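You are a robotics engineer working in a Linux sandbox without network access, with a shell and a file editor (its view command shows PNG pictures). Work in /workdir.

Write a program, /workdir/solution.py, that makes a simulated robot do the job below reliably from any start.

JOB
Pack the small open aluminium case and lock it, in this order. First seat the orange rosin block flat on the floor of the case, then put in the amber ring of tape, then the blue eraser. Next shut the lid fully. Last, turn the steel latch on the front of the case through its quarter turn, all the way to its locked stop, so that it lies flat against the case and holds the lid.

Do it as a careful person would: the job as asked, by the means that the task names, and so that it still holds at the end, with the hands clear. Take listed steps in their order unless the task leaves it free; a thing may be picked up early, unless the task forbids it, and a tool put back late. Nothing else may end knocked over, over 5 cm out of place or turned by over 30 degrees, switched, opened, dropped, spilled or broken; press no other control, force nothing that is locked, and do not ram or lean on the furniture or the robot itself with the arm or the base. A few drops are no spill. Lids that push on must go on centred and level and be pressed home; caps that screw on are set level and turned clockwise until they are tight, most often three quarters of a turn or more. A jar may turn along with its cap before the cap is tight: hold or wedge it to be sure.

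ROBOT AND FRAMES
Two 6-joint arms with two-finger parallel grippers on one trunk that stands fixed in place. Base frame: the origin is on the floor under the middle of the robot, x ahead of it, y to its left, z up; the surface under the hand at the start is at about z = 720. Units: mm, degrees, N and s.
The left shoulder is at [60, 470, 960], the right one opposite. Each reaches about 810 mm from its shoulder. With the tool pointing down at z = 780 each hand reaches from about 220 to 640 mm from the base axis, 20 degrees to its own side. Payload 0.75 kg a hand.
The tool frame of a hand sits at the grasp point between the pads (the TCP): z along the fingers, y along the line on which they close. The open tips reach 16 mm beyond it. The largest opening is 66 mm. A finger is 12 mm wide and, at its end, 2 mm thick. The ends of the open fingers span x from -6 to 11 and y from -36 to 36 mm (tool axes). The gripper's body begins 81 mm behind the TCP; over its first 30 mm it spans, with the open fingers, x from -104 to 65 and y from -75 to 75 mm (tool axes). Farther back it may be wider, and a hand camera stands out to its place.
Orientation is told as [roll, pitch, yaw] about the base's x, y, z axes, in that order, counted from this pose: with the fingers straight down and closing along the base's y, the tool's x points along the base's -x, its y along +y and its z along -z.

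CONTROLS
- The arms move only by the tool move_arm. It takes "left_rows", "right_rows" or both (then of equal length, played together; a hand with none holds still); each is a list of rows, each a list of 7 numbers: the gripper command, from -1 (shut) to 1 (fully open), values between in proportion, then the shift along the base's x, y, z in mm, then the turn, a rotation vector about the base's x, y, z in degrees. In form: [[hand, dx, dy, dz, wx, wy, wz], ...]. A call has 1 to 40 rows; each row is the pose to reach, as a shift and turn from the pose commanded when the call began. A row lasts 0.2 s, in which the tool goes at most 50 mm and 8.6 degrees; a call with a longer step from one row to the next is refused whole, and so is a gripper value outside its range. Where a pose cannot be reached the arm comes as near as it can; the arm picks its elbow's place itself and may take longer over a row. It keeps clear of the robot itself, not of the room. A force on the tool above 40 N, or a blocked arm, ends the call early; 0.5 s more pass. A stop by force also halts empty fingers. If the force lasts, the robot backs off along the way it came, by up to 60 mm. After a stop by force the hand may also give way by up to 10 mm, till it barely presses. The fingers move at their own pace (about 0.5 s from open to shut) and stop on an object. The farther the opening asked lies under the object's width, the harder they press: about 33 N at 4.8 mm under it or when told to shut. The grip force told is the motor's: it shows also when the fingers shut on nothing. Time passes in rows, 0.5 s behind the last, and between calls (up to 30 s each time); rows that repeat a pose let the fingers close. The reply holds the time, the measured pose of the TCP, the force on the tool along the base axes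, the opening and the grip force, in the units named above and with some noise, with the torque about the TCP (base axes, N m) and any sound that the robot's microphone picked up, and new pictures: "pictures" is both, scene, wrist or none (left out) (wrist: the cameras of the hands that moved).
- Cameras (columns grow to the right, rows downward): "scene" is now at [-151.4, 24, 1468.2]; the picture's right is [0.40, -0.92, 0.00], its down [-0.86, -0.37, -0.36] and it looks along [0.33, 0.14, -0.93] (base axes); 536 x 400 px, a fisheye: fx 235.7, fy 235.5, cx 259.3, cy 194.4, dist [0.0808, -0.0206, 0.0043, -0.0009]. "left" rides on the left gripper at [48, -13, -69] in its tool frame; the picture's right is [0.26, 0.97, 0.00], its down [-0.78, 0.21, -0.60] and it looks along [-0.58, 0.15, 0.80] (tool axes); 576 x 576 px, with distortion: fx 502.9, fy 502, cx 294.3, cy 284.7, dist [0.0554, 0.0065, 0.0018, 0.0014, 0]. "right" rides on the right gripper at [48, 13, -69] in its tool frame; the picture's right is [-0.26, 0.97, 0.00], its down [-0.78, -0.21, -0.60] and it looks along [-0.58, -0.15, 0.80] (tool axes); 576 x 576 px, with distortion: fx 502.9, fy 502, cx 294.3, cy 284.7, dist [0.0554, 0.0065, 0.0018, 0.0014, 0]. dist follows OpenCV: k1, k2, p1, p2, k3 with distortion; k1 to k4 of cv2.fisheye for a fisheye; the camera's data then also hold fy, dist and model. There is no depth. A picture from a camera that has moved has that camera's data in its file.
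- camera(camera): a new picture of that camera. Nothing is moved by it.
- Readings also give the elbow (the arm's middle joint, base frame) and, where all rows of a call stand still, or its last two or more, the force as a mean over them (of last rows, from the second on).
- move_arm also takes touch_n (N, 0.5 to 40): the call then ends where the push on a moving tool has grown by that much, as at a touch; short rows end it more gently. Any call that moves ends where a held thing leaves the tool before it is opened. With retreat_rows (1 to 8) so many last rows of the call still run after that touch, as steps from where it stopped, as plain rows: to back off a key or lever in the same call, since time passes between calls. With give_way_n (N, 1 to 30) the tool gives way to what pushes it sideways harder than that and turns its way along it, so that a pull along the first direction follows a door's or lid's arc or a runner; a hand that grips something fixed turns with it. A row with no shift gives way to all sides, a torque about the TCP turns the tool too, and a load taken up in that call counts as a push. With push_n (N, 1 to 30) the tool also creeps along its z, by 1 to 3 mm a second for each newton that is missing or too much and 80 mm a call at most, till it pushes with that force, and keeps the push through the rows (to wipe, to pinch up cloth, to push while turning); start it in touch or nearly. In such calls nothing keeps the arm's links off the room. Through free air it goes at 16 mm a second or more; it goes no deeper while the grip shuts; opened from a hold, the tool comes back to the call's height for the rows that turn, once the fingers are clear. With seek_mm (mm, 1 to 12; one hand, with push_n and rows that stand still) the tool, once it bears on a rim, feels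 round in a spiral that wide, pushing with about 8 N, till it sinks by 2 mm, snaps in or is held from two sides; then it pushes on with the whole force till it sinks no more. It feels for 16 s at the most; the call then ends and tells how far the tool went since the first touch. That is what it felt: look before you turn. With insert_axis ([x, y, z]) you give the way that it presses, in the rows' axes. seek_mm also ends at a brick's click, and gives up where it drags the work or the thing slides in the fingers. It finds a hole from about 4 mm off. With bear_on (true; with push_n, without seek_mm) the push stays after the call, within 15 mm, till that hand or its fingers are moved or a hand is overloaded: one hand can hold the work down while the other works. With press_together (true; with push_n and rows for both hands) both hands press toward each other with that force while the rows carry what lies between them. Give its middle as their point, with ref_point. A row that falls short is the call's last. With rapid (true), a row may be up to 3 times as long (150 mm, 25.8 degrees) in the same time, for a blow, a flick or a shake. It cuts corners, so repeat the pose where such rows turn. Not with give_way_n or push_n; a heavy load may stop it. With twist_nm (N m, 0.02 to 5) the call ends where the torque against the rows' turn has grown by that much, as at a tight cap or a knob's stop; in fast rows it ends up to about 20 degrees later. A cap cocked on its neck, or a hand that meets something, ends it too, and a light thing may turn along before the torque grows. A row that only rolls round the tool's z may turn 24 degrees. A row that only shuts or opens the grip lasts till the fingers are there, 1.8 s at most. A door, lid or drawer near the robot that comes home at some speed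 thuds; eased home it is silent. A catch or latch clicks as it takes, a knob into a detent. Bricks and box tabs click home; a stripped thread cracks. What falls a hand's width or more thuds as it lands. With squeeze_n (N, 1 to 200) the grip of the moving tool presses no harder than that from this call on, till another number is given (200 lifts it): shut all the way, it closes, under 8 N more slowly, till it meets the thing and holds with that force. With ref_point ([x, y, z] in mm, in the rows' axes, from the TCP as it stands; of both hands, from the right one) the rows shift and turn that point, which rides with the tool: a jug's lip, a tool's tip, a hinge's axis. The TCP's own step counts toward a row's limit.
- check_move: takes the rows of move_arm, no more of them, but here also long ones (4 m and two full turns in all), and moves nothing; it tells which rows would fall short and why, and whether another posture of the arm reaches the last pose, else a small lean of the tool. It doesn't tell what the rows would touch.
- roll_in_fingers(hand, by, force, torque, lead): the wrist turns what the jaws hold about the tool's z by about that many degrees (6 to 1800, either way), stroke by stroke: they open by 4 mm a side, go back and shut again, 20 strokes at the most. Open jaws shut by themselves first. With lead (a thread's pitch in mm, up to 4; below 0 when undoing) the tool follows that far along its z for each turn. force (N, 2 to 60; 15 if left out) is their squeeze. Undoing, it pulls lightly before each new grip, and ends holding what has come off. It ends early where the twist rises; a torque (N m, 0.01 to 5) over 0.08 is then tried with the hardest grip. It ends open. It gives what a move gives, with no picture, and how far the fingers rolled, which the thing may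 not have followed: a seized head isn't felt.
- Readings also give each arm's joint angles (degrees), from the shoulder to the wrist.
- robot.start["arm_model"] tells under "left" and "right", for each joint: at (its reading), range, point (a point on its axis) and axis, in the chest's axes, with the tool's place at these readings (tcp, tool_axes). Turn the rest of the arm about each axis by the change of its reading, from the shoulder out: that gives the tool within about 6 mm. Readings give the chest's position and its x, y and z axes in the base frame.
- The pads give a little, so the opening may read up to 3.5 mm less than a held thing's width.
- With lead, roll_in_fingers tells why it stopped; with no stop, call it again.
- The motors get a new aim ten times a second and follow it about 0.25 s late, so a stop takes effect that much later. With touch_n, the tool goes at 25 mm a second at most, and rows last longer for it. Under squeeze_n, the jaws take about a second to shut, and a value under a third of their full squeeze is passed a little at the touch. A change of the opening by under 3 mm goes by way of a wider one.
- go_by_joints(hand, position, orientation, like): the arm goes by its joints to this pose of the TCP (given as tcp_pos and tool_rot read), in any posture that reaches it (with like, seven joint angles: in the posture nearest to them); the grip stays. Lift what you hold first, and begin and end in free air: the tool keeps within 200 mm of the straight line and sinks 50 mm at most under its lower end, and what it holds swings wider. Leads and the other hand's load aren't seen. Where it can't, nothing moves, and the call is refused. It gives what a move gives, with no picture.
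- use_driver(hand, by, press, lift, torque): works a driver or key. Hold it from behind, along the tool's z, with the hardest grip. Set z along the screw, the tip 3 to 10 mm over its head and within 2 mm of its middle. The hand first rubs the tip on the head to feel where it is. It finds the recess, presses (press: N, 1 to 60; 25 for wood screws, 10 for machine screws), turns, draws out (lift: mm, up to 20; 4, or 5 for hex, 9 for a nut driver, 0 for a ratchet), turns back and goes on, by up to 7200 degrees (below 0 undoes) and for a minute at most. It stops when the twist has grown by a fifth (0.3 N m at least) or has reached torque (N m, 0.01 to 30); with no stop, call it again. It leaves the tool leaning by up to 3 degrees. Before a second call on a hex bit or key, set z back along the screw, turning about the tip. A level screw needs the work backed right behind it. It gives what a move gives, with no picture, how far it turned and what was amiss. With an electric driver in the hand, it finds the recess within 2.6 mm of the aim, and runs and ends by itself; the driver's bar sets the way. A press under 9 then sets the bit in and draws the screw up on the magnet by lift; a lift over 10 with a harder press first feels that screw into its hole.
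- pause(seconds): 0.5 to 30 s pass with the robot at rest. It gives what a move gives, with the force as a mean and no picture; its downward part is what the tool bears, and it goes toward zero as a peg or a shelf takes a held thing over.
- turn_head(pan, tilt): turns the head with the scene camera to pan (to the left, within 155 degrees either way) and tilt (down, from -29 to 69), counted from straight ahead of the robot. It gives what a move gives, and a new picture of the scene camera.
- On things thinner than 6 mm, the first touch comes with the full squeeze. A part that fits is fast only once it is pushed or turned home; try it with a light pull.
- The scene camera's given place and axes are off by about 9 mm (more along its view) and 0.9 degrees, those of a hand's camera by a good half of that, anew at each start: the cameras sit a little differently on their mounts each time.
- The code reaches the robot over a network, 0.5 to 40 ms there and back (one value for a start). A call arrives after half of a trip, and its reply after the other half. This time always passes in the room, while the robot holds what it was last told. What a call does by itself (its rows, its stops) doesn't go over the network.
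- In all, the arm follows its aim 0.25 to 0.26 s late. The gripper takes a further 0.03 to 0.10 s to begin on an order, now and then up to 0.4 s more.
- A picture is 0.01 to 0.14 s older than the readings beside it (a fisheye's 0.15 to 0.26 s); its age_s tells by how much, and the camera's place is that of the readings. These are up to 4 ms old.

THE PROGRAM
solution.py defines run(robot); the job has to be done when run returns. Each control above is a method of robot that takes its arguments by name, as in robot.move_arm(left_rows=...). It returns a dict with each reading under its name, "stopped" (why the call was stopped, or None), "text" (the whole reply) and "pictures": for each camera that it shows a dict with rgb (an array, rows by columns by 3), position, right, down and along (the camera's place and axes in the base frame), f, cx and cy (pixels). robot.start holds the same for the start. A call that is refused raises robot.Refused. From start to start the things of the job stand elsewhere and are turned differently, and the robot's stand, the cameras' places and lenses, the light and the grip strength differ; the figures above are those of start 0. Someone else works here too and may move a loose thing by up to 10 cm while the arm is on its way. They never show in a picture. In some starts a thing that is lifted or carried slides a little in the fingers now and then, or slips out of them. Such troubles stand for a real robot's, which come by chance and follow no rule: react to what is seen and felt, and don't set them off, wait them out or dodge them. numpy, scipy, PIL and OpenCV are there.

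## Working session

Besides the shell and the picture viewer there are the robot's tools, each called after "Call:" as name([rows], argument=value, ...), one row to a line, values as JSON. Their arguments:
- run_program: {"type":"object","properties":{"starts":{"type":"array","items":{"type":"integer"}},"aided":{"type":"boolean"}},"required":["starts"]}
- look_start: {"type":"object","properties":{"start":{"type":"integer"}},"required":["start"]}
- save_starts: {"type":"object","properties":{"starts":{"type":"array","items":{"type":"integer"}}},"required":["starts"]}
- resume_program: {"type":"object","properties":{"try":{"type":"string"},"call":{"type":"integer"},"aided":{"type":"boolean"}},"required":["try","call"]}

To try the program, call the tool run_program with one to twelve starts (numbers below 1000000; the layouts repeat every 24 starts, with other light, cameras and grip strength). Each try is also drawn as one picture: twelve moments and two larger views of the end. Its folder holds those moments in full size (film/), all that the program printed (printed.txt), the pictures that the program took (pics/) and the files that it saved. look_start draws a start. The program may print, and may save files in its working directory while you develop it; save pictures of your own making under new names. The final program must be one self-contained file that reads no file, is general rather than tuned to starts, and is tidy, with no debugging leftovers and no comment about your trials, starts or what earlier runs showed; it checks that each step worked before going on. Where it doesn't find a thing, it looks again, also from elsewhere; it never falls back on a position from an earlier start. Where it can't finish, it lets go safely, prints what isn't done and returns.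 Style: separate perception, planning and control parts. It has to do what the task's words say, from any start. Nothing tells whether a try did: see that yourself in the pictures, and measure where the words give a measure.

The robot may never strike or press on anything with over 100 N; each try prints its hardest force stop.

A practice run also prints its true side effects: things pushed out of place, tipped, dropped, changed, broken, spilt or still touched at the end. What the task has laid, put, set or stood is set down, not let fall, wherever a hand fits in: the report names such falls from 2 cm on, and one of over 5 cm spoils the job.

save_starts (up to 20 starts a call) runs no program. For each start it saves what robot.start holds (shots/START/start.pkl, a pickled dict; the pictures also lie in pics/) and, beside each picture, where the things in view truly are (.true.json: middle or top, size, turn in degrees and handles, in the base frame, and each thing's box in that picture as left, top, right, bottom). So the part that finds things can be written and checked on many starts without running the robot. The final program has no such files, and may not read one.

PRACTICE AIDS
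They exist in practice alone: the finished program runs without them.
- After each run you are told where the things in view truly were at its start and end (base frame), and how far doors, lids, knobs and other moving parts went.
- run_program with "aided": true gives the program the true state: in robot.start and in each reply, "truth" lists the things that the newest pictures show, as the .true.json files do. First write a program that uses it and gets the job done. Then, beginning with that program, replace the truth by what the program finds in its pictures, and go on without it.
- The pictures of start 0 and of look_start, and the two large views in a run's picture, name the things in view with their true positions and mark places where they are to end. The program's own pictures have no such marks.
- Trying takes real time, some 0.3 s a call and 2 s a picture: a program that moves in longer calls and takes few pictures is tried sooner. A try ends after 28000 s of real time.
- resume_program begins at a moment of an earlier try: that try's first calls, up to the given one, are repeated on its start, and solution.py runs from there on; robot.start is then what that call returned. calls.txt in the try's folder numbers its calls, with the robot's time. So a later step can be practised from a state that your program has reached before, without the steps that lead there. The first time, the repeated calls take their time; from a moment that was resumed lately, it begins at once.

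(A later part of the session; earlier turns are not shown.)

```bash
cd /workdir && ls && wc -l src/*.py dev/*.py && cat src/a_geometry.py src/b_view.py
```

```text
dev
pics
runs
shots
solution.py
src
start0
summ.py
   223 src/a_geometry.py
   145 src/b_view.py
    35 src/c_fingers.py
    68 src/d_case.py
    89 src/e_things.py
    44 src/f_calibrate.py
   296 src/k_plan.py
   192 src/m_control.py
   283 src/p_job.py
    11 dev/a1.py
    28 dev/a2.py
    23 dev/a3.py
     8 dev/a4.py
    13 dev/a5.py
    12 dev/a6.py
    34 dev/a7.py
     9 dev/a8.py
    21 dev/c1.py
    44 dev/c2.py
    16 dev/c3.py
     7 dev/common.py
    13 dev/dbg0.py
    46 dev/dbg1.py
    16 dev/e1.py
    13 dev/e2.py
    20 dev/e3.py
    25 dev/e4.py
    13 dev/e5.py
    15 dev/e6.py
    15 dev/e7.py
    14 dev/e8.py
    13 dev/e9.py
    35 dev/f1.py
    20 dev/f2.py
    15 dev/g1.py
    17 dev/g2.py
    18 dev/i1.py
    14 dev/i2.py
    21 dev/i3.py
    21 dev/i4.py
     9 dev/l1.py
    14 dev/l2.py
    10 dev/l3.py
    19 dev/l4.py
    14 dev/mont.py
    21 dev/p1.py
    12 dev/p2.py
     7 dev/s1.py
    91 dev/xlib.py
     9 dev/zoom.py
  2171 total
"""Packs the rosin, the tape and the eraser into the aluminium case, shuts it and locks it.

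Parts: geometry, perception, planning, control, job.  Units are mm, degrees and N.
"""
import contextlib
import copy
import functools
import itertools
from dataclasses import dataclass

import cv2
import numpy as np
from scipy.optimize import least_squares
from scipy.spatial.transform import Rotation

# ======================================================================================
# Geometry: frames, the arms' kinematics and the shapes of the things
# ======================================================================================

HANDS = ("left", "right")
SIDE = {"left": 1.0, "right": -1.0}
TABLE_Z = 720.0
UP = np.array([0.0, 0.0, 1.0])
POINTING_DOWN = np.diag([-1.0, 1.0, -1.0])
TIP = np.array([2.5, 0.0, 16.0])  # middle between the finger ends, in the tool frame
FULL_OPENING = 66.0

UPPER_ARM, UPPER_ARM_CRANK, FOREARM, WRIST_TO_TCP = 305.94, 11.31, 300.0, 199.8


def rot_x(angle):
    c, s = np.cos(np.radians(angle)), np.sin(np.radians(angle))
    return np.array([[1, 0, 0], [0, c, -s], [0, s, c]])


def rot_y(angle):
    c, s = np.cos(np.radians(angle)), np.sin(np.radians(angle))
    return np.array([[c, 0, s], [0, 1, 0], [-s, 0, c]])


def rot_z(angle):
    c, s = np.cos(np.radians(angle)), np.sin(np.radians(angle))
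    return np.array([[c, -s, 0], [s, c, 0], [0, 0, 1]])


def rot_vec(vector):
    return cv2.Rodrigues(np.radians(np.asarray(vector, float)))[0]


def turn_of(matrix):
    return Rotation.from_matrix(matrix).as_rotvec(degrees=True)


def norm(vectors):
    return np.sqrt(np.einsum("...i,...i", vectors, vectors))


def unit(vectors):
    vectors = np.asarray(vectors, float)
    return vectors / np.maximum(norm(vectors), 1e-9)[..., None]


def wrap(angle, period=360.0):
    return (angle + period / 2) % period - period / 2


class Pose:
    """A rigid frame: origin p, axes in the columns of R.  Calling it maps points out of it."""

    def __init__(self, p=(0, 0, 0), R=None):
        self.p = np.array(p, float)
        self.R = np.eye(3) if R is None else np.array(R, float)

    def __call__(self, points):
        return np.asarray(points, float) @ self.R.T + self.p

    def __matmul__(self, other):
        return Pose(self(other.p), self.R @ other.R)

    def inverse(self):
        return Pose(-self.p @ self.R, self.R.T)

    def local(self, points):
        return (np.asarray(points, float) - self.p) @ self.R

    def shifted(self, shift):
        return Pose(self.p + shift, self.R)

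    def nudged(self, change):
        """Shifted by change[:3] and turned about its origin by the rotation vector change[3:]."""
        return Pose(self.p + change[:3], rot_vec(change[3:6]) @ self.R)

    @property
    def yaw(self):
        return np.degrees(np.arctan2(self.R[1, 0] - self.R[0, 1], self.R[0, 0] + self.R[1, 1]))

    @property
    def tilt(self):
        return np.degrees(np.arccos(np.clip(self.R[2, 2], -1, 1)))


class Box:
    """A block between two corners that are given in a frame."""

    def __init__(self, frame, low, high):
        low, high = np.array(low, float), np.array(high, float)
        self.frame, self.half = frame @ Pose((low + high) / 2), np.abs(high - low) / 2

    def distance(self, points):
        """Distance of points from the block, below zero inside it."""
        beyond = np.abs(self.frame.local(points)) - self.half
        deepest = np.maximum(np.maximum(beyond[..., 0], beyond[..., 1]), beyond[..., 2])
        return norm(np.maximum(beyond, 0)) + np.minimum(deepest, 0)

    def surface(self, spacing):
        ticks = [np.linspace(-1, 1, 2 + int(2 * half / spacing)) for half in self.half]
        grid = np.array(list(itertools.product(*ticks)))
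        return self.frame(grid[np.abs(grid).max(axis=1) == 1] * self.half)


def leaning(lean, yaw=0.0):
    """Tool axes with the fingers tilted from straight down toward the heading yaw."""
    return rot_z(yaw) @ rot_y(-lean) @ POINTING_DOWN


def tool_at(tip, R):
    """The tool pose with the axes R whose finger ends are at tip."""
    return Pose(np.asarray(tip, float) - R @ TIP, R)


def in_work_area(point):
    return 170 < point[0] < 640 and abs(point[1]) < 450


def shoulder(hand):
    return np.array([60.0, 470.0 * SIDE[hand], 960.0])


def forward(hand, q):
    """The tool pose for six joint angles."""
    s = -SIDE[hand]
    waist = rot_z(s * q[0])
    forearm = waist @ rot_y(q[1] + q[2])
    R = forearm @ rot_z(s * q[3]) @ rot_y(q[4]) @ rot_z(s * q[5])
    elbow = shoulder(hand) + waist @ rot_y(q[1] + UPPER_ARM_CRANK)[:, 2] * UPPER_ARM
    return Pose(elbow + forearm[:, 2] * FOREARM + R[:, 2] * WRIST_TO_TCP, R)


def inverse(hand, tool):
    """Joint angles for a tool pose, elbow up.  Out of reach, the elbow comes out straight."""
    s = -SIDE[hand]
    wrist = tool.p - tool.R[:, 2] * WRIST_TO_TCP - shoulder(hand)
    waist = np.degrees(np.arctan2(wrist[1], wrist[0]))
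    cos_bend = (wrist @ wrist - UPPER_ARM ** 2 - FOREARM ** 2) / (2 * UPPER_ARM * FOREARM)
    bend = np.arccos(np.clip(cos_bend, -1, 1))
    upper = np.degrees(np.arctan2(norm(wrist[:2]), wrist[2])
                       - np.arctan2(FOREARM * np.sin(bend), UPPER_ARM + FOREARM * np.cos(bend)))
    bend = np.degrees(bend)
    M = (rot_z(waist) @ rot_y(upper + bend)).T @ tool.R
    roll, pitch, spin = np.degrees([np.arctan2(M[1, 2], M[0, 2]),
                                    np.arccos(np.clip(M[2, 2], -1, 1)),
                                    np.arctan2(M[2, 1], -M[2, 0])])
    return np.array([s * waist, upper - UPPER_ARM_CRANK, bend + UPPER_ARM_CRANK,
                     s * roll, pitch, s * spin])


def finger_hull(side, opening):
    """Corners of one wedge-shaped finger in the tool frame."""
    sections = [(16.0, -2.4, 7.4, 0.1, 1.7), (-28.0, -18.0, 16.5, 4.4, 21.5),
                (-43.0, -23.5, 28.5, 5.9, 25.5), (-54.0, -21.0, 26.0, 7.0, 26.0)]
    return np.array([[x, side * (opening / 2 + y), z] for z, x0, x1, y0, y1 in sections
                     for x in (x0, x1) for y in (y0, y1)])


# The case's frame lies under its middle: x from the latch to the hinge, z up.
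CASE_HALF = np.array([38.0, 54.0])
CASE_WALL, CASE_FLOOR, CASE_RIM = 3.0, 3.0, 50.0
LID_HINGE, LID_OPEN, LID_THICKNESS = np.array([39.0, 0.0, 50.0]), 100.0, 32.0
LATCH_PIVOT, LATCH_OPEN = np.array([-41.0, 0.0, 22.0]), 80.0


def hinged(pivot, angle):
    return Pose(pivot, rot_y(angle)) @ Pose(-pivot)


def lid_frame(angle):
    """Maps points of the shut lid to where they are at an opening angle."""
    return hinged(LID_HINGE, angle)


def latch_frame(angle):
    """Maps points of the locked latch to where they are at an opening angle."""
    return hinged(LATCH_PIVOT, -angle)


@dataclass(frozen=True)
class Thing:
    """A thing to pack.  Its frame lies at its middle; the fingers take it across its y."""
    name: str
    colour: str
    size: tuple
    rounding: float
    bore: float = 0.0  # the hole of a ring

    @property
    def half(self):
        return np.array(self.size) / 2

    def hull(self):
        core = self.half - self.rounding
        if self.bore:
            profile = core * [1, 0, 1] + self.rounding * unit([[1, 0, 0], [1, 0, 1], [0, 0, 1]])
            profile = np.concatenate([profile, profile * [1, 1, -1]])
            return np.concatenate([profile @ rot_z(angle).T for angle in range(0, 360, 10)])
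        corner = core + self.rounding * unit(list(itertools.product((0, 1), repeat=3))[1:])
        return np.concatenate([corner * signs for signs in itertools.product((1, -1), repeat=3)])


ROSIN = Thing("rosin block", "orange", (46.0, 36.0, 16.0), 2.0)
TAPE = Thing("ring of tape", "orange", (40.3, 40.3, 12.0), 0.2, bore=28.0)
ERASER = Thing("eraser", "blue", (49.6, 15.6, 8.0), 3.0)
THINGS = (ROSIN, TAPE, ERASER)


# ======================================================================================
# Perception
# ======================================================================================

def sample(image, pixels):
    """Bilinear values of an image at pixels of shape (rows, columns, 2)."""
    return np.atleast_3d(cv2.remap(image, pixels.astype(np.float32), None, cv2.INTER_LINEAR,
                                   borderMode=cv2.BORDER_REPLICATE))


def best_first(options):
    return sorted(options, key=lambda option: -option[0])


def camera_pose(picture):
    axes = np.array([picture["right"], picture["down"], picture["along"]], float).T
    return Pose(picture["position"], Rotation.from_matrix(axes).as_matrix())


def nominal_mount(hand):
    """Where a hand's camera is meant to sit, in the tool frame."""
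    s = SIDE[hand]
    right = unit([0.256 * s, 0.9667, 0.0])
    down = unit(np.cross([-0.5768, 0.1527 * s, 0.8025], right))
    return Pose([48.0, -12.7 * s, -69.0], np.array([right, down, np.cross(right, down)]).T)


class HandView:
    """An undistorted picture of a hand camera, with the tool pose that was read for it."""

    def __init__(self, hand, picture, opening, mount_shift):
        self.focal = np.array([picture["f"], picture["fy"]])
        self.centre = np.array([picture["cx"], picture["cy"]])
        matrix = np.array([[self.focal[0], 0, self.centre[0]],
                           [0, self.focal[1], self.centre[1]], [0, 0, 1]])
        self.size = np.array(picture["rgb"].shape[1::-1])
        source, _ = cv2.initUndistortRectifyMap(matrix, np.array(picture["dist"], float), None,
                                                matrix, tuple(self.size), cv2.CV_32FC2)
        self.rgb = sample(np.asarray(picture["rgb"], np.float32), source)
        self.valid = ((source > 1) & (source < self.size - 2)).all(axis=2)
        self.shade = np.log(cv2.GaussianBlur(self.rgb, (0, 0), 0.7) + 25.0)
        self.hand, self.opening = hand, opening
        self.tool = camera_pose(picture) @ nominal_mount(hand).inverse()
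        self.mount = nominal_mount(hand).shifted(mount_shift)

    def project(self, points):
        """Pixels of points that are given in the tool frame."""
        seen = self.mount.local(points)
        return seen[..., :2] / np.maximum(seen[..., 2:], 1.0) * self.focal + self.centre

    def ray(self, pixel):
        """Direction through a pixel, in the tool frame."""
        return self.mount.R @ unit(np.append((np.asarray(pixel) - self.centre) / self.focal, 1.0))

    def within(self, mask, pixels):
        index = np.clip(np.rint(pixels).astype(int), 0, self.size - 1)
        return mask[index[..., 1], index[..., 0]] & (np.abs(index - pixels) < 1).all(axis=-1)


class Edges:
    """Points along straight model edges.  Each edge is (start, end, bright): bright is a
    direction toward the side that looks brighter, or None where either side may."""

    def __init__(self, segments, spacing):
        rows = []
        for index, (start, end, bright) in enumerate(segments):
            start, end = np.array(start, float), np.array(end, float)
            count = max(1, int(norm(end - start) / spacing))
            rows += [(start + (end - start) * (i + 0.5) / count, unit(end - start),
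                      np.zeros(3) if bright is None else bright, index) for i in range(count)]
        self.points, self.along, self.bright, self.segment = map(np.array, zip(*rows))

    def seen(self, view, pose):
        """Pixels and normals (toward the bright side) of the model at a pose in the tool frame."""
        pixels = view.project(pose(self.points))
        along = unit(view.project(pose(self.points + self.along)) - pixels)
        normals = along[:, ::-1] * [1, -1]
        to_bright = view.project(pose(self.points + self.bright)) - pixels
        return pixels, normals * np.where((normals * to_bright).sum(1) < 0, -1, 1)[:, None]

    def contrast(self, step):
        """Edge strength from colour steps of shape (points, any, 3)."""
        signed = self.bright.any(axis=1)[:, None]
        return np.where(signed, step.mean(axis=-1), np.sqrt((step ** 2).mean(axis=-1)))


def search_edges(view, edges, poses, usable, reach, stride):
    """Slides the model over the picture from each pose; returns (score, pose), best first."""
    shifts = np.arange(-reach, reach + 1, stride)
    shifts = np.stack(np.meshgrid(shifts, shifts), -1).reshape(-1, 2)
    soft = cv2.GaussianBlur(view.shade, (0, 0), 0.4 * stride)
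    matches = []
    for pose in poses:
        pixels, normals = edges.seen(view, pose)
        at, across = pixels[:, None] + shifts, 0.8 * stride * normals[:, None]
        strength = edges.contrast(sample(soft, at + across) - sample(soft, at - across))
        score = (np.tanh(strength / 0.5) * view.within(usable, at)).mean(axis=0)
        middle = pose(edges.points.mean(axis=0))
        distance = norm(middle - view.mount.p)
        target = view.mount.p + distance * view.ray(view.project(middle) + shifts[score.argmax()])
        matches.append((score.max(), pose.shifted(target - middle)))
    return best_first(matches)


def snap_edges(view, edges, pose, usable, reach):
    """For each model point the best picture edge along its normal: pixel, normal, weight."""
    pixels, normals = edges.seen(view, pose)
    steps = np.arange(-reach - 1.5, reach + 1.6, 0.5)
    profile = sample(view.shade, pixels[:, None] + normals[:, None] * steps[:, None])
    strength, steps = edges.contrast(profile[:, 4:] - profile[:, :-4]), steps[2:-2]
    before, here, after = strength[:, :-2], strength[:, 1:-1], strength[:, 2:]
    peaks = np.where((here >= before) & (here >= after), np.maximum(here, 0), 0)
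    rows, best = np.arange(len(pixels)), (peaks / (1 + (steps[1:-1] / reach) ** 2)).argmax(axis=1)
    before, here, after = before[rows, best], here[rows, best], after[rows, best]
    finer = np.clip(0.25 * (after - before) / np.maximum(2 * here - before - after, 1e-6), -1, 1)
    found = pixels + normals * (steps[best + 1] + finer)[:, None]
    weight = np.clip((peaks[rows, best] - 0.03) / 0.15, 0, 1)
    return found, normals, weight * (view.within(usable, pixels) & view.within(usable, found))


def fit_edges(view, edges, pose, usable, prior, reaches=(7, 5, 3, 2)):
    """Refines a pose on the picture's edges; prior(pose) gives further residuals.
    Returns the pose and, per point, how well it lies on an edge (0 to 1)."""
    for reach in reaches:
        found, normals, weight = snap_edges(view, edges, pose, usable, reach)

        def misses(candidate):
            return ((view.project(candidate(edges.points)) - found) * normals).sum(axis=1)

        def residuals(change):
            candidate = pose.nudged(change)
            miss = misses(candidate)
            softened = miss / (1 + (miss / (0.3 * reach)) ** 2) ** 0.35
            return np.concatenate([0.4 * np.sqrt(weight) * softened, prior(candidate)])

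        pose = pose.nudged(least_squares(residuals, np.zeros(6), max_nfev=15).x)
    return pose, weight * np.exp(-0.5 * (misses(pose) / (0.45 * reaches[-1])) ** 2)


def found_share(view, edges, pose, usable, on_edge, least_in_sight=0.6):
    """The share of the model's edges in sight that the picture bears out."""
    in_sight = view.within(usable, view.project(pose(edges.points))).sum()
    return on_edge.sum() / max(in_sight, least_in_sight * len(on_edge))
```

```bash
cd /workdir && cat src/c_fingers.py src/d_case.py src/e_things.py
```

```text
def outline_mask(view, points):
    """The pixels covered by the convex hull of points in the tool frame."""
    mask = np.zeros(view.valid.shape, np.uint8)
    pixels = np.rint(np.clip(view.project(points), -2e4, 2e4)).astype(np.int32)
    return cv2.fillConvexPoly(mask, cv2.convexHull(pixels), 1) > 0


def grown(mask, radius):
    disc = cv2.getStructuringElement(cv2.MORPH_ELLIPSE, (2 * radius + 1, 2 * radius + 1))
    return cv2.dilate(mask.astype(np.uint8), disc) > 0


def clear_of_fingers(view):
    fingers = [outline_mask(view, finger_hull(side, view.opening)) for side in (1, -1)]
    return view.valid & ~grown(fingers[0] | fingers[1], 6)


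def measure_mount(view):
    """How far the camera sits off its nominal place, from the dark finger ends in its picture.
    Returns the shift in the tool frame and the share of the outline that was found."""
    segments = []
    for s in (1, -1):
        inner = s * (view.opening / 2 + 0.1)
        near, far = np.array([7.4, inner, 16.1]), np.array([-2.4, inner, 15.9])
        outer = near + [0, s * 1.65, 0]
        segments += [(outer, outer + 14 * np.array([0.205, s * 0.426, -1]), [1, 0, 0]),
                     (near, far, [0, -s, 0]),
                     (far, far + 20 * np.array([-0.356, s * 0.098, -1]), [0, -s, 0])]
    edges = Edges(segments, 1.0)
    depths = [Pose(view.mount.R[:, 2] * d) for d in range(-16, 17, 2)]
    pose = search_edges(view, edges, depths, view.valid, 72, 4)[0][1]
    pose, on_edge = fit_edges(view, edges, pose, view.valid, lambda p: turn_of(p.R) / 0.05)
    return view.mount.p - nominal_mount(view.hand).p - pose.p, on_edge.mean()


def mirrored(segments):
    flip = np.array([1, -1, 1])
    return segments + [(a * flip, b * flip, None if bright is None else bright * flip)
                       for a, b, bright in segments]


def placed(frame, segments):
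    return [(frame(a), frame(b), None if bright is None else frame.R @ bright)
            for a, b, bright in segments]


FRONT_EDGES = mirrored([((-37.3, 17, 10.1), (-37.3, 42, 10.1), (0, 0, -1)),
                        ((-38.0, 17, 41.0), (-38.0, 36, 41.0), (0, 0, 1)),
                        ((-37.8, 43.5, 11), (-37.8, 43.5, 35), (0, 1, 0)),
                        ((-39.4, 13.9, 17), (-39.4, 13.9, 39), (0, -1, 0))])
RIM_EDGES = mirrored([((-34.9, 0, 49.8), (-34.9, 38, 49.8), (-1, 0, 0)),
                      ((-37.9, 16, 49.4), (-37.9, 36, 49.4), (1, 0, 1)),
                      ((38.1, 0, 49.4), (38.1, 42, 49.4), None),
                      ((-22, 51.0, 49.6), (22, 51.0, 49.6), (0, 1, 0)),
                      ((-28, 54.2, 49.5), (28, 54.2, 49.5), (0, -1, 0)),
                      ((35.0, 0, 40.7), (35.0, 36, 40.7), (0, 0, 1))])
LID_RIM_EDGES = mirrored([((-28, 54.0, 50.6), (28, 54.0, 50.6), None),
                          ((37.9, 20, 50.9), (37.9, 42, 50.9), None),
                          ((-35.0, 18, 51.1), (-35.0, 38, 51.1), None),
                          ((35.2, 0, 50.6), (35.2, 38, 50.6), None)])
OPEN_CASE = Edges(FRONT_EDGES + RIM_EDGES + placed(lid_frame(LID_OPEN), LID_RIM_EDGES), 3.0)
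CASE_SEEN = 0.62  # share of the edges


def fit_case(view, edges, guess, doubt, usable):
    """The case's pose in the tool frame, searched within doubt (mm, degrees) of a guess,
    and the share of its edges that was found."""
    middle = Pose(edges.points.mean(axis=0))
    toward = (guess @ middle).p - view.mount.p
    distance = norm(toward)
    reach = int(view.focal[0] * (doubt[0] / distance + np.radians(doubt[1])))

    def around(pose, depths, turns):
        return [(pose @ middle).nudged(np.append(toward / distance * d, view.mount.R @ turn))
                @ middle.inverse() for d in depths for turn in turns]

    def prior(pose):
        return turn_of(pose.R @ guess.R.T) / 4.0

    rolls = [(0, 0, a) for a in np.linspace(-doubt[1], doubt[1], 1 + 2 * int(doubt[1] / 3))]
    depths = np.linspace(-doubt[0], doubt[0], 1 + 2 * int(doubt[0] / 6))
    rough = search_edges(view, edges, around(guess, depths, rolls), usable, reach, 4)[0][1]
    tilts = np.linspace(-doubt[1], doubt[1], 1 + 2 * int(doubt[1] / 3)) * 0.8
    turns = list(itertools.product(tilts, tilts, (-2, 0, 2)))
    starts = search_edges(view, edges, around(rough, (-6, 0, 6), turns), usable, 10, 2)[:4]
    pose, on_edge = max((fit_edges(view, edges, start, usable, prior, (5, 3, 2))
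                         for _, start in starts), key=lambda fit: fit[1].sum())
    return pose, found_share(view, edges, pose, usable, on_edge)


def spot_case(view, tool, centre):
    """Searches the table around a point for the open case; returns what fit_case returns."""
    usable, to_tool = clear_of_fingers(view), tool.inverse()
    guesses = [to_tool @ Pose([centre[0] + x, centre[1] + y, TABLE_Z], rot_z(yaw))
               for x in range(-90, 91, 30) for y in (-70, 0, 70) for yaw in range(-24, 25, 6)]
    fits = []
    for _, guess in search_edges(view, OPEN_CASE, guesses, usable, 76, 4)[:3]:
        fits.append(fit_case(view, OPEN_CASE, guess, (24, 6), usable))
        if fits[-1][1] > CASE_SEEN:
            break
    return max(fits, key=lambda fit: fit[1])


THING_SEEN = 0.62  # share of the outline
BLOB_LEVELS = {"orange": (0.9, 1.15, 1.35), "blue": (0.2, 0.55, 0.7)}


def blobs(mask, least_area=60):
    contours, _ = cv2.findContours(mask.astype(np.uint8), cv2.RETR_EXTERNAL,
                                   cv2.CHAIN_APPROX_SIMPLE)
    return [cv2.convexHull(c) for c in contours if cv2.contourArea(c) >= least_area]


def tinted(view, colour):
    """A copy of the view whose shade tells how orange or how blue each pixel is."""
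    log = np.log(cv2.GaussianBlur(view.rgb, (0, 0), 0.9) + 12.0)
    warmth = log[..., 0] - log[..., 2]
    tint = -warmth
    if colour == "orange":
        # A glossy top can glare white: inside an orange border, that counts as orange.
        bordered = np.zeros(warmth.shape, np.uint8)
        for hull in blobs(warmth > 0.95):
            cv2.fillConvexPoly(bordered, hull, 1)
        bordered, brightness = grown(bordered, 5), log.mean(axis=2)
        wood = np.append(brightness[(np.abs(warmth - 0.5) < 0.25) & ~bordered], 4.5)
        glare = np.clip((brightness - np.percentile(wood, 90) - 0.08) / 0.3, 0, 1) * bordered
        tint = np.maximum(np.clip(warmth, 0.5, 1.4), 0.5 + 0.9 * glare)
    view = copy.copy(view)
    view.shade = tint.astype(np.float32)
    return view


def silhouette(view, thing, pose):
    pixels = view.project(pose(thing.hull)).astype(np.float32)
    corners = thing.hull[cv2.convexHull(pixels, returnPoints=False)[:, 0]]
    return Edges([(a, b, -unit(a + b)) for a, b in zip(corners, np.roll(corners, -1, axis=0))
                  if norm(b - a) > 1.2], 2.0)


def fit_silhouette(view, thing, guesses, usable, prior, reach, least_in_sight):
    """The share of its outline found, and the thing's pose in the tool frame, searched within
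    reach (mm) of the guesses."""
    scale = view.focal[0] / norm(guesses[0].p - view.mount.p)
    stride = max(2, int(1.2 * scale))
    pose = best_first(search_edges(view, silhouette(view, thing, guess), [guess], usable,
                                   int(reach * scale), stride)[0] for guess in guesses)[0][1]
    for snap in (4.0, 2.5, 1.5, 1.0):
        edges = silhouette(view, thing, pose)
        pose, on_edge = fit_edges(view, edges, pose, usable, prior, [max(2.0, snap * scale)])
    return found_share(view, edges, pose, usable, on_edge, least_in_sight), pose


def find_lying(view, tool, thing, base_z, usable, doubt_z=2.5, least_in_sight=0.95):
    """Looks for a thing that lies flat at about a height.  Returns the share of its outline
    that was found and its pose in the base frame."""
    view, to_tool = tinted(view, thing.colour), tool.inverse()
    eye, height = tool(view.mount.p), base_z + thing.half[2]

    def prior(pose):
        pose = tool @ pose
        return np.append(np.degrees(pose.R[:2, 2]) / 0.3, (pose.p[2] - height) / doubt_z)

    fits, tried = [(0.0, None)], []
    for level in BLOB_LEVELS[thing.colour]:
        for hull in blobs((view.shade > level) & usable):
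            ray = tool.R @ view.ray(cv2.minAreaRect(hull)[0])
            middle = eye + ray * (height - eye[2]) / min(ray[2], -0.05)
            face = thing.size[0] * thing.size[1] * (view.focal[0] / norm(middle - eye)) ** 2
            if (not 0.25 < cv2.contourArea(hull) / face < 3.5 or not in_work_area(middle)
                    or any(norm(middle - other) < 5 for other in tried)):
                continue
            tried.append(middle)
            guesses = [to_tool @ Pose(middle, rot_z(yaw))
                       for yaw in ([0] if thing.bore else range(0, 180, 9))]
            share, pose = fit_silhouette(view, thing, guesses, usable, prior, 22.0, least_in_sight)
            fits.append((share, tool @ pose))
    return best_first(fits)[0]


def find_held(view, thing, expected):
    """The share of its outline found and the pose in the tool frame of a thing that the pads
    hold: it may have slid along them or swivelled between them."""
    def prior(pose):
        return np.append((pose.p - expected.p) / [6.0, 0.5, 6.0],
                         turn_of(pose.R @ expected.R.T) / [1.0, 8.0, 1.0])

    guesses = [expected.nudged(np.array([0, 0, z, 0, pitch, 0]))
               for z in (0, -5, 5) for pitch in (0, -10, 10, -20, 20)]
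    return fit_silhouette(tinted(view, thing.colour), thing, guesses, clear_of_fingers(view),
                          prior, 12.0, 0.45)
```

```bash
cd /workdir && cat src/f_calibrate.py src/k_plan.py
```

```text
JOINT_OFFSET_SPREAD = np.array([1.5, 1.0, 1.3, 3.0, 2.5, 2.5])


@dataclass
class Sighting:
    """The case as one hand saw it: the joint angles read and its pose in the tool frame."""
    hand: str
    q: np.ndarray
    case: Pose


def on_table(pose):
    """The upright pose on the table nearest to a measured pose of the case."""
    middle = pose([0, 0, CASE_RIM])
    return Pose([middle[0], middle[1], TABLE_Z], rot_z(pose.yaw))


def calibrate(sightings):
    """The joint offsets with which all sightings show one case upright on the table.
    Returns them by hand, the case's pose and each sighting's miss."""
    first = on_table(forward(sightings[0].hand, sightings[0].q) @ sightings[0].case)
    landmark = Pose([0, 0, CASE_RIM])

    def unpack(x):
        case = Pose(first.p + [x[12], x[13], 0], rot_z(first.yaw + x[14]))
        return dict(zip(HANDS, x[:12].reshape(2, 6))), case

    def misses(x):
        offsets, case = unpack(x)
        seen = [forward(s.hand, s.q + offsets[s.hand]) @ s.case @ landmark for s in sightings]
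        return np.array([[*(pose.p - case(landmark.p)), *(2.5 * turn_of(pose.R @ case.R.T))]
                         for pose in seen])

    def residuals(x):
        offsets, _ = unpack(x)
        tip_errors = [forward(hand, q + offsets[hand])(TIP) - forward(hand, q)(TIP)
                      for hand, q in {s.hand: s.q for s in sightings}.items()]
        return np.concatenate([misses(x).ravel(), x[:12] / np.tile(JOINT_OFFSET_SPREAD, 2),
                               np.ravel(tip_errors) / 6.0])

    best = least_squares(residuals, np.zeros(15), loss="soft_l1", f_scale=2.0).x
    return (*unpack(best), norm(misses(best)))


# ======================================================================================
# Planning
# ======================================================================================

JOINT_LOW = np.array([-120.0, -60.0, 28.0, -168.0, 18.0, -168.0])
JOINT_HIGH = np.array([120.0, 68.5, 160.0, 168.0, 122.0, 168.0])
PLATFORM = Box(Pose(), (-400, -700, 770), (177, 700, 858))  # what the arms stand on
HAND_BODY = np.concatenate([Box(Pose(), low, high).surface(14.0) for low, high in (
    ((-20, -78, -90), (25, 78, -65)),  # finger rail
    ((-104, -21, -130), (-57, 21, -93)),  # block on the back of the hand
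    ((25, -24, -85), (65, 24, -63)),  # camera
    ((-34, -32, -225), (30, 32, -90)))])  # wrist
BODY_MARGIN = 4.0
ROOMY = 7.0  # more clearance than this gains nothing
GRIP_HEIGHT = {ROSIN: 7.5, TAPE: 5.5, ERASER: 3.2}


def between(a, b, share):
    return Pose(a.p + (b.p - a.p) * share, rot_vec(turn_of(b.R @ a.R.T) * share) @ a.R)


def straight_poses(poses, step=12.0):
    fine = []
    for a, b in zip(poses, poses[1:]):
        count = 1 + int(max(norm(b.p - a.p), 2 * norm(turn_of(b.R @ a.R.T))) / step)
        fine += [between(a, b, (i + 1) / count) for i in range(count)]
    return fine


def tool_axes(along, closing):
    """Tool axes whose fingers point along one direction and close nearest to another."""
    z = unit(along)
    y = unit(closing - z * np.dot(closing, z))
    return np.array([np.cross(y, z), y, z]).T


def raised(tool, tip_z):
    return tool.shifted(UP * max(0.0, tip_z - tool(TIP)[2]))


def underside(thing, pose):
    return pose(thing.hull)[:, 2].min()


@functools.lru_cache(maxsize=None)
def finger_points(opening):
    points = []
    for side in (1, -1):
        sections = finger_hull(side, opening).reshape(-1, 4, 3)
        sections = np.concatenate([sections, (sections[:, :2] + sections[:, 2:]) / 2], axis=1)
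        for a, b, count in zip(sections, sections[1:], (16, 4, 3)):
            points += list(np.linspace(a, b, count))
    return np.concatenate(points)


@functools.lru_cache(maxsize=None)
def thing_points(thing):
    return thing.hull[::3] if thing.bore else Box(Pose(), -thing.half, thing.half).surface(6.0)


def case_boxes(case, lid_angle, latch_angle=LATCH_OPEN):
    """The walls, corner posts, lid and latch; a part whose angle is None is left out."""
    (x, y), boxes = CASE_HALF, []
    for s in (1, -1):
        boxes += [Box(case, (s * x, -y, 0), (s * (x - CASE_WALL), y, CASE_RIM)),
                  Box(case, (-x, s * y, 0), (x, s * (y - CASE_WALL), CASE_RIM))]
        boxes += [Box(case, (s * x, t * y, 0), (s * (x - 11), t * (y - 11), CASE_RIM))
                  for t in (1, -1)]
    if lid_angle is not None:
        boxes.append(Box(case @ lid_frame(lid_angle), (-x - 4, -y, CASE_RIM),
                         (x, y, CASE_RIM + LID_THICKNESS + 8)))
    if latch_angle is not None:
        boxes.append(Box(case @ latch_frame(latch_angle), (-46, -10, 20), (-38, 10, 64)))
    return boxes


def whole_hand(tool):
    return Box(tool, (-104, -78, -230), (65, 78, 16))


class Space:
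    """Tells how much room a hand, and what it may hold, has among obstacles."""

    def __init__(self, obstacles, opening, load=None):
        self.obstacles = obstacles
        near = [finger_points(round(opening))]
        if load is not None:
            thing, in_hand = load
            near.append(in_hand(thing_points(thing)))
        self.points = np.concatenate([HAND_BODY] + near)
        self.margin = BODY_MARGIN * (np.arange(len(self.points)) < len(HAND_BODY))

    def clearances(self, tools):
        """The room at each pose, told up to 25 mm."""
        points = np.array([tool(self.points) for tool in tools])
        room = np.minimum(25.0, points[:, :len(HAND_BODY), 2].min(axis=1) - TABLE_Z - BODY_MARGIN)
        middle = points[len(points) // 2]
        spread = norm(points - middle).max(axis=0) + self.margin
        for box in self.obstacles:
            near = box.distance(middle) - spread < room.max()
            if near.any():
                room = np.minimum(room, (box.distance(points[:, near]) - self.margin[near]).min(1))
        return room

    def along(self, *tools):
        return self.clearances([tools[0]] + straight_poses(tools, 6.0)).min()


def reachable(arm, *tools):
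    """Whether the arm can take these poses.  The robot keeps clear of its platform by its
    own readings, so both the true and the read pose have to."""
    for tool in tools:
        q = inverse(arm.hand, tool) - arm.offset
        if (q < JOINT_LOW).any() or (q > JOINT_HIGH).any():
            return False
        outline = np.concatenate([HAND_BODY, finger_points(round(FULL_OPENING))[::5]])
        if min(PLATFORM.distance(pose(outline)).min() for pose in (tool, forward(arm.hand, q))) < 4:
            return False
    return True


def strain(arm, tool):
    """A small cost for postures with a twisted wrist or a stretched elbow."""
    q = inverse(arm.hand, tool)
    return (abs(q[3]) + abs(q[5] - 45)) / 120 + max(0.0, 60 - q[2]) / 20


def plan_route(arm, goal, space):
    """Joint waypoints to a pose: direct, or else over the things in between."""
    def lifted(tool, tip_z):
        return np.clip(inverse(arm.hand, raised(tool, tip_z)), JOINT_LOW + arm.offset,
                       JOINT_HIGH + arm.offset)

    routes = []
    for height in (None, 65, 100, 170, 230):
        vias = [] if height is None else [lifted(t, TABLE_Z + height) for t in (arm.tool, goal)]
        route = [arm.q] + vias + [inverse(arm.hand, goal)]
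        tools = [forward(arm.hand, q) for a, b in zip(route, route[1:])
                 for q in np.linspace(a, b, 3 + int(np.abs(b - a).max() / 1.5))]
        room = space.clearances(tools)
        room = np.minimum(room, [PLATFORM.distance(t(space.points)).min() + 8 for t in tools])
        lack = min(15.0, room[0] - 0.5, room[-1] - 0.5) - room.min()
        if lack <= 0:
            return route[1:]
        routes.append((room.min(), route[1:]))
    return best_first(routes)[0][1]


def plan_view(arm, target, attitudes, space):
    """A pose whose camera aims at a point: the first that works of the attitudes, each
    (lean, yaw toward the other arm's side, distance)."""
    mount = nominal_mount(arm.hand).shifted(arm.mount_shift)
    for lean, yaw, distance in attitudes:
        R = leaning(lean, -SIDE[arm.hand] * yaw)
        through = unit(np.array([0.0, 0.0, 3.0]) - mount.p)
        tool = Pose(target - R @ (mount.p + distance * through), R)
        if reachable(arm, tool) and space.along(tool) > 15:
            return tool
    return None


def grasp_on(thing, lean, offset):
    """The tool's pose in the thing's frame."""
    return tool_at([offset, 0, GRIP_HEIGHT[thing] - thing.half[2]], leaning(lean))


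def release_opening(thing):
    return thing.size[1] + 6.0


@dataclass
class Seat:
    """Where the middle of a thing's underside is to rest, in the case's frame, and how far
    to the sides it may be."""
    point: np.ndarray
    play: float


def plan_placing(arm, case, thing, in_hand, seat):
    """(score, tool pose) that sets a held thing on its seat, as level and as clear of the
    walls as the arm's reach allows; None if there is none."""
    space = Space(case_boxes(case, LID_OPEN, None), release_opening(thing), (thing, in_hand))
    side, best = SIDE[arm.hand], None
    shifts = seat.play * np.array([[x, y, 0] for x in (-1, -0.5, 0, 0.5, 1)
                                   for y in (-1, -0.5, 0, 0.5, 1)])
    attitudes = sorted((0.02 * roll ** 2 + 0.03 * pitch ** 2 + 0.02 * yaw, roll, pitch, yaw)
                       for roll in (0, 4, 8, 11, 14) for pitch in (0, -5, 5, -10, 10)
                       for yaw in (0, 7, 14))
    for cost, roll, pitch, yaw in attitudes:
        if best is not None and ROOMY - cost <= best[0]:
            break
        posed = Pose(R=rot_z(-side * yaw) @ rot_x(-side * roll) @ rot_y(pitch))
        posed = posed.shifted(seat.point - UP * underside(thing, posed))
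        if not reachable(arm, case @ posed @ in_hand.inverse()):
            continue
        tools = [case @ posed.shifted(shift) @ in_hand.inverse() for shift in shifts]
        room = space.clearances(tools)
        scores = np.minimum(room, ROOMY) - cost - 0.6 * norm(shifts) / seat.play
        for i in np.argsort(-scores)[:4]:
            if (room[i] > 1.5 and (best is None or scores[i] > best[0])
                    and reachable(arm, tools[i], over_rim(tools[i], thing, in_hand))):
                best = scores[i], tools[i]
    return best


def over_rim(tool, thing, in_hand):
    return tool.shifted(UP * (TABLE_Z + CASE_RIM + 11 - underside(thing, tool @ in_hand)))


@dataclass
class Pick:
    """How a thing is taken: the way down, the opening on it, the way up and how it is held."""
    arm: object
    above: Pose
    grasp: Pose
    opening: float
    way_up: list
    in_hand: Pose

    def moved(self, change):
        return Pick(self.arm, change @ self.above, change @ self.grasp, self.opening,
                    [change @ tool for tool in self.way_up], self.in_hand)


def ways_to_take(arm, thing, pose, grasp, obstacles):
    """(score, Pick) for each way round in which a grasp fits on the thing where it lies.
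    The grasp may be a little askew: the closing fingers turn the thing straight."""
    turns = (range(0, 360, 15), (0,)) if thing.bore else ((0, 180), (0, -7, 7, -14, 14))
    for turn, askew in itertools.product(*turns):
        tool = pose @ Pose(R=rot_z(turn + askew)) @ grasp
        above = tool.shifted(-58 * tool.R[:, 2])
        if not reachable(arm, tool, above):
            continue
        room, opening = max((min(Space(obstacles, thing.size[1] + slack).along(above, tool),
                                 slack / 2, ROOMY), thing.size[1] + slack) for slack in (18, 11, 7))
        if room < 1.5 or Space(obstacles, FULL_OPENING).along(above) < 5:
            continue
        loaded = Space(obstacles, thing.size[1], (thing, grasp.inverse()))
        back = -unit(tool.R[:, 2] * [1, 1, 0])
        for slide in (0, 12, 24, -12, -24):
            way_up = [tool.shifted(slide * back + UP * z) for z in (2, 32)][slide == 0:]
            if loaded.along(*way_up) > 3 and loaded.along(tool, *way_up) > min(
                    3.0, loaded.along(tool) - 2.5) and reachable(arm, *way_up):
                yield (room - strain(arm, tool) - 0.25 * abs(askew) - 0.03 * abs(slide),
                       Pick(arm, above, tool, opening, way_up, grasp.inverse()))
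                break


def plan_pick(arms, case, thing, pose, seat, obstacles):
    """The best Pick whose grip also serves to set the thing on its seat; None if none does."""
    best = (-np.inf, None)
    for arm, lean, offset in itertools.product(arms, (20, 15, 26, 32, 9),
                                               (0,) if thing.bore else (0, 6, -6)):
        grasp = grasp_on(thing, lean, offset)
        picks = best_first(ways_to_take(arm, thing, pose, grasp, obstacles))
        cost = 0.1 * abs(offset) + 0.02 * lean + norm(arm.tool.p - pose.p) / 200
        if picks and picks[0][0] + ROOMY - cost > best[0]:
            placing = plan_placing(arm, case, thing, grasp.inverse(), seat)
            if placing is not None and picks[0][0] + placing[0] - cost > best[0]:
                best = picks[0][0] + placing[0] - cost, picks[0][1]
    return best[1]


FORK_OPENING = 48.0


def plan_lid(hand, case, angle):
    """Tool poses that fork the lid's side between the open fingers, lead it down around its
    hinge and draw the lower finger out from under it."""
    s = SIDE[hand]

    def fork(at_angle, outside):
        lid = case @ lid_frame(at_angle)
        R = tool_axes(case.R @ [0.1, -0.9 * s, -0.42], -s * lid.R[:, 2])
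        lower_tip = lid([-24.0, s * (CASE_HALF[1] - 14 + outside), CASE_RIM - 7])
        return tool_at(lower_tip - s * R[:, 1] * FORK_OPENING / 2, R)

    swing = [fork(a, 0) for a in np.linspace(angle, 13, 2 + int(angle / 8))]
    return fork(angle, 50), swing, fork(13, 55)


def plan_latch(arm, case, obstacles):
    """(score, poses) with which the shut fingers get under the latch and sweep it up against
    the case; None if the arm has no room for it."""
    arc = [LATCH_PIVOT + 26 * np.array([-np.sin(a), 0, np.cos(a)])
           for a in np.radians([100, 80, 60, 45, 30, 18])]
    tips = [(-100, 0, 70), (-96, 0, 11), (-72, 0, 10)] + arc
    space, options = Space(obstacles, 0), []
    for lean, yaw in itertools.product((48, 44, 40), (0, 15, 30)):
        R = case.R @ leaning(lean, -SIDE[arm.hand] * yaw)
        tools = [tool_at(case(tip), R) for tip in tips]
        if reachable(arm, *tools) and space.along(*tools[:-2]) > 2:
            options.append((0.5 * lean - 0.2 * yaw - 2 * strain(arm, tools[-1]), tools))
    return best_first(options)[0] if options else None
```

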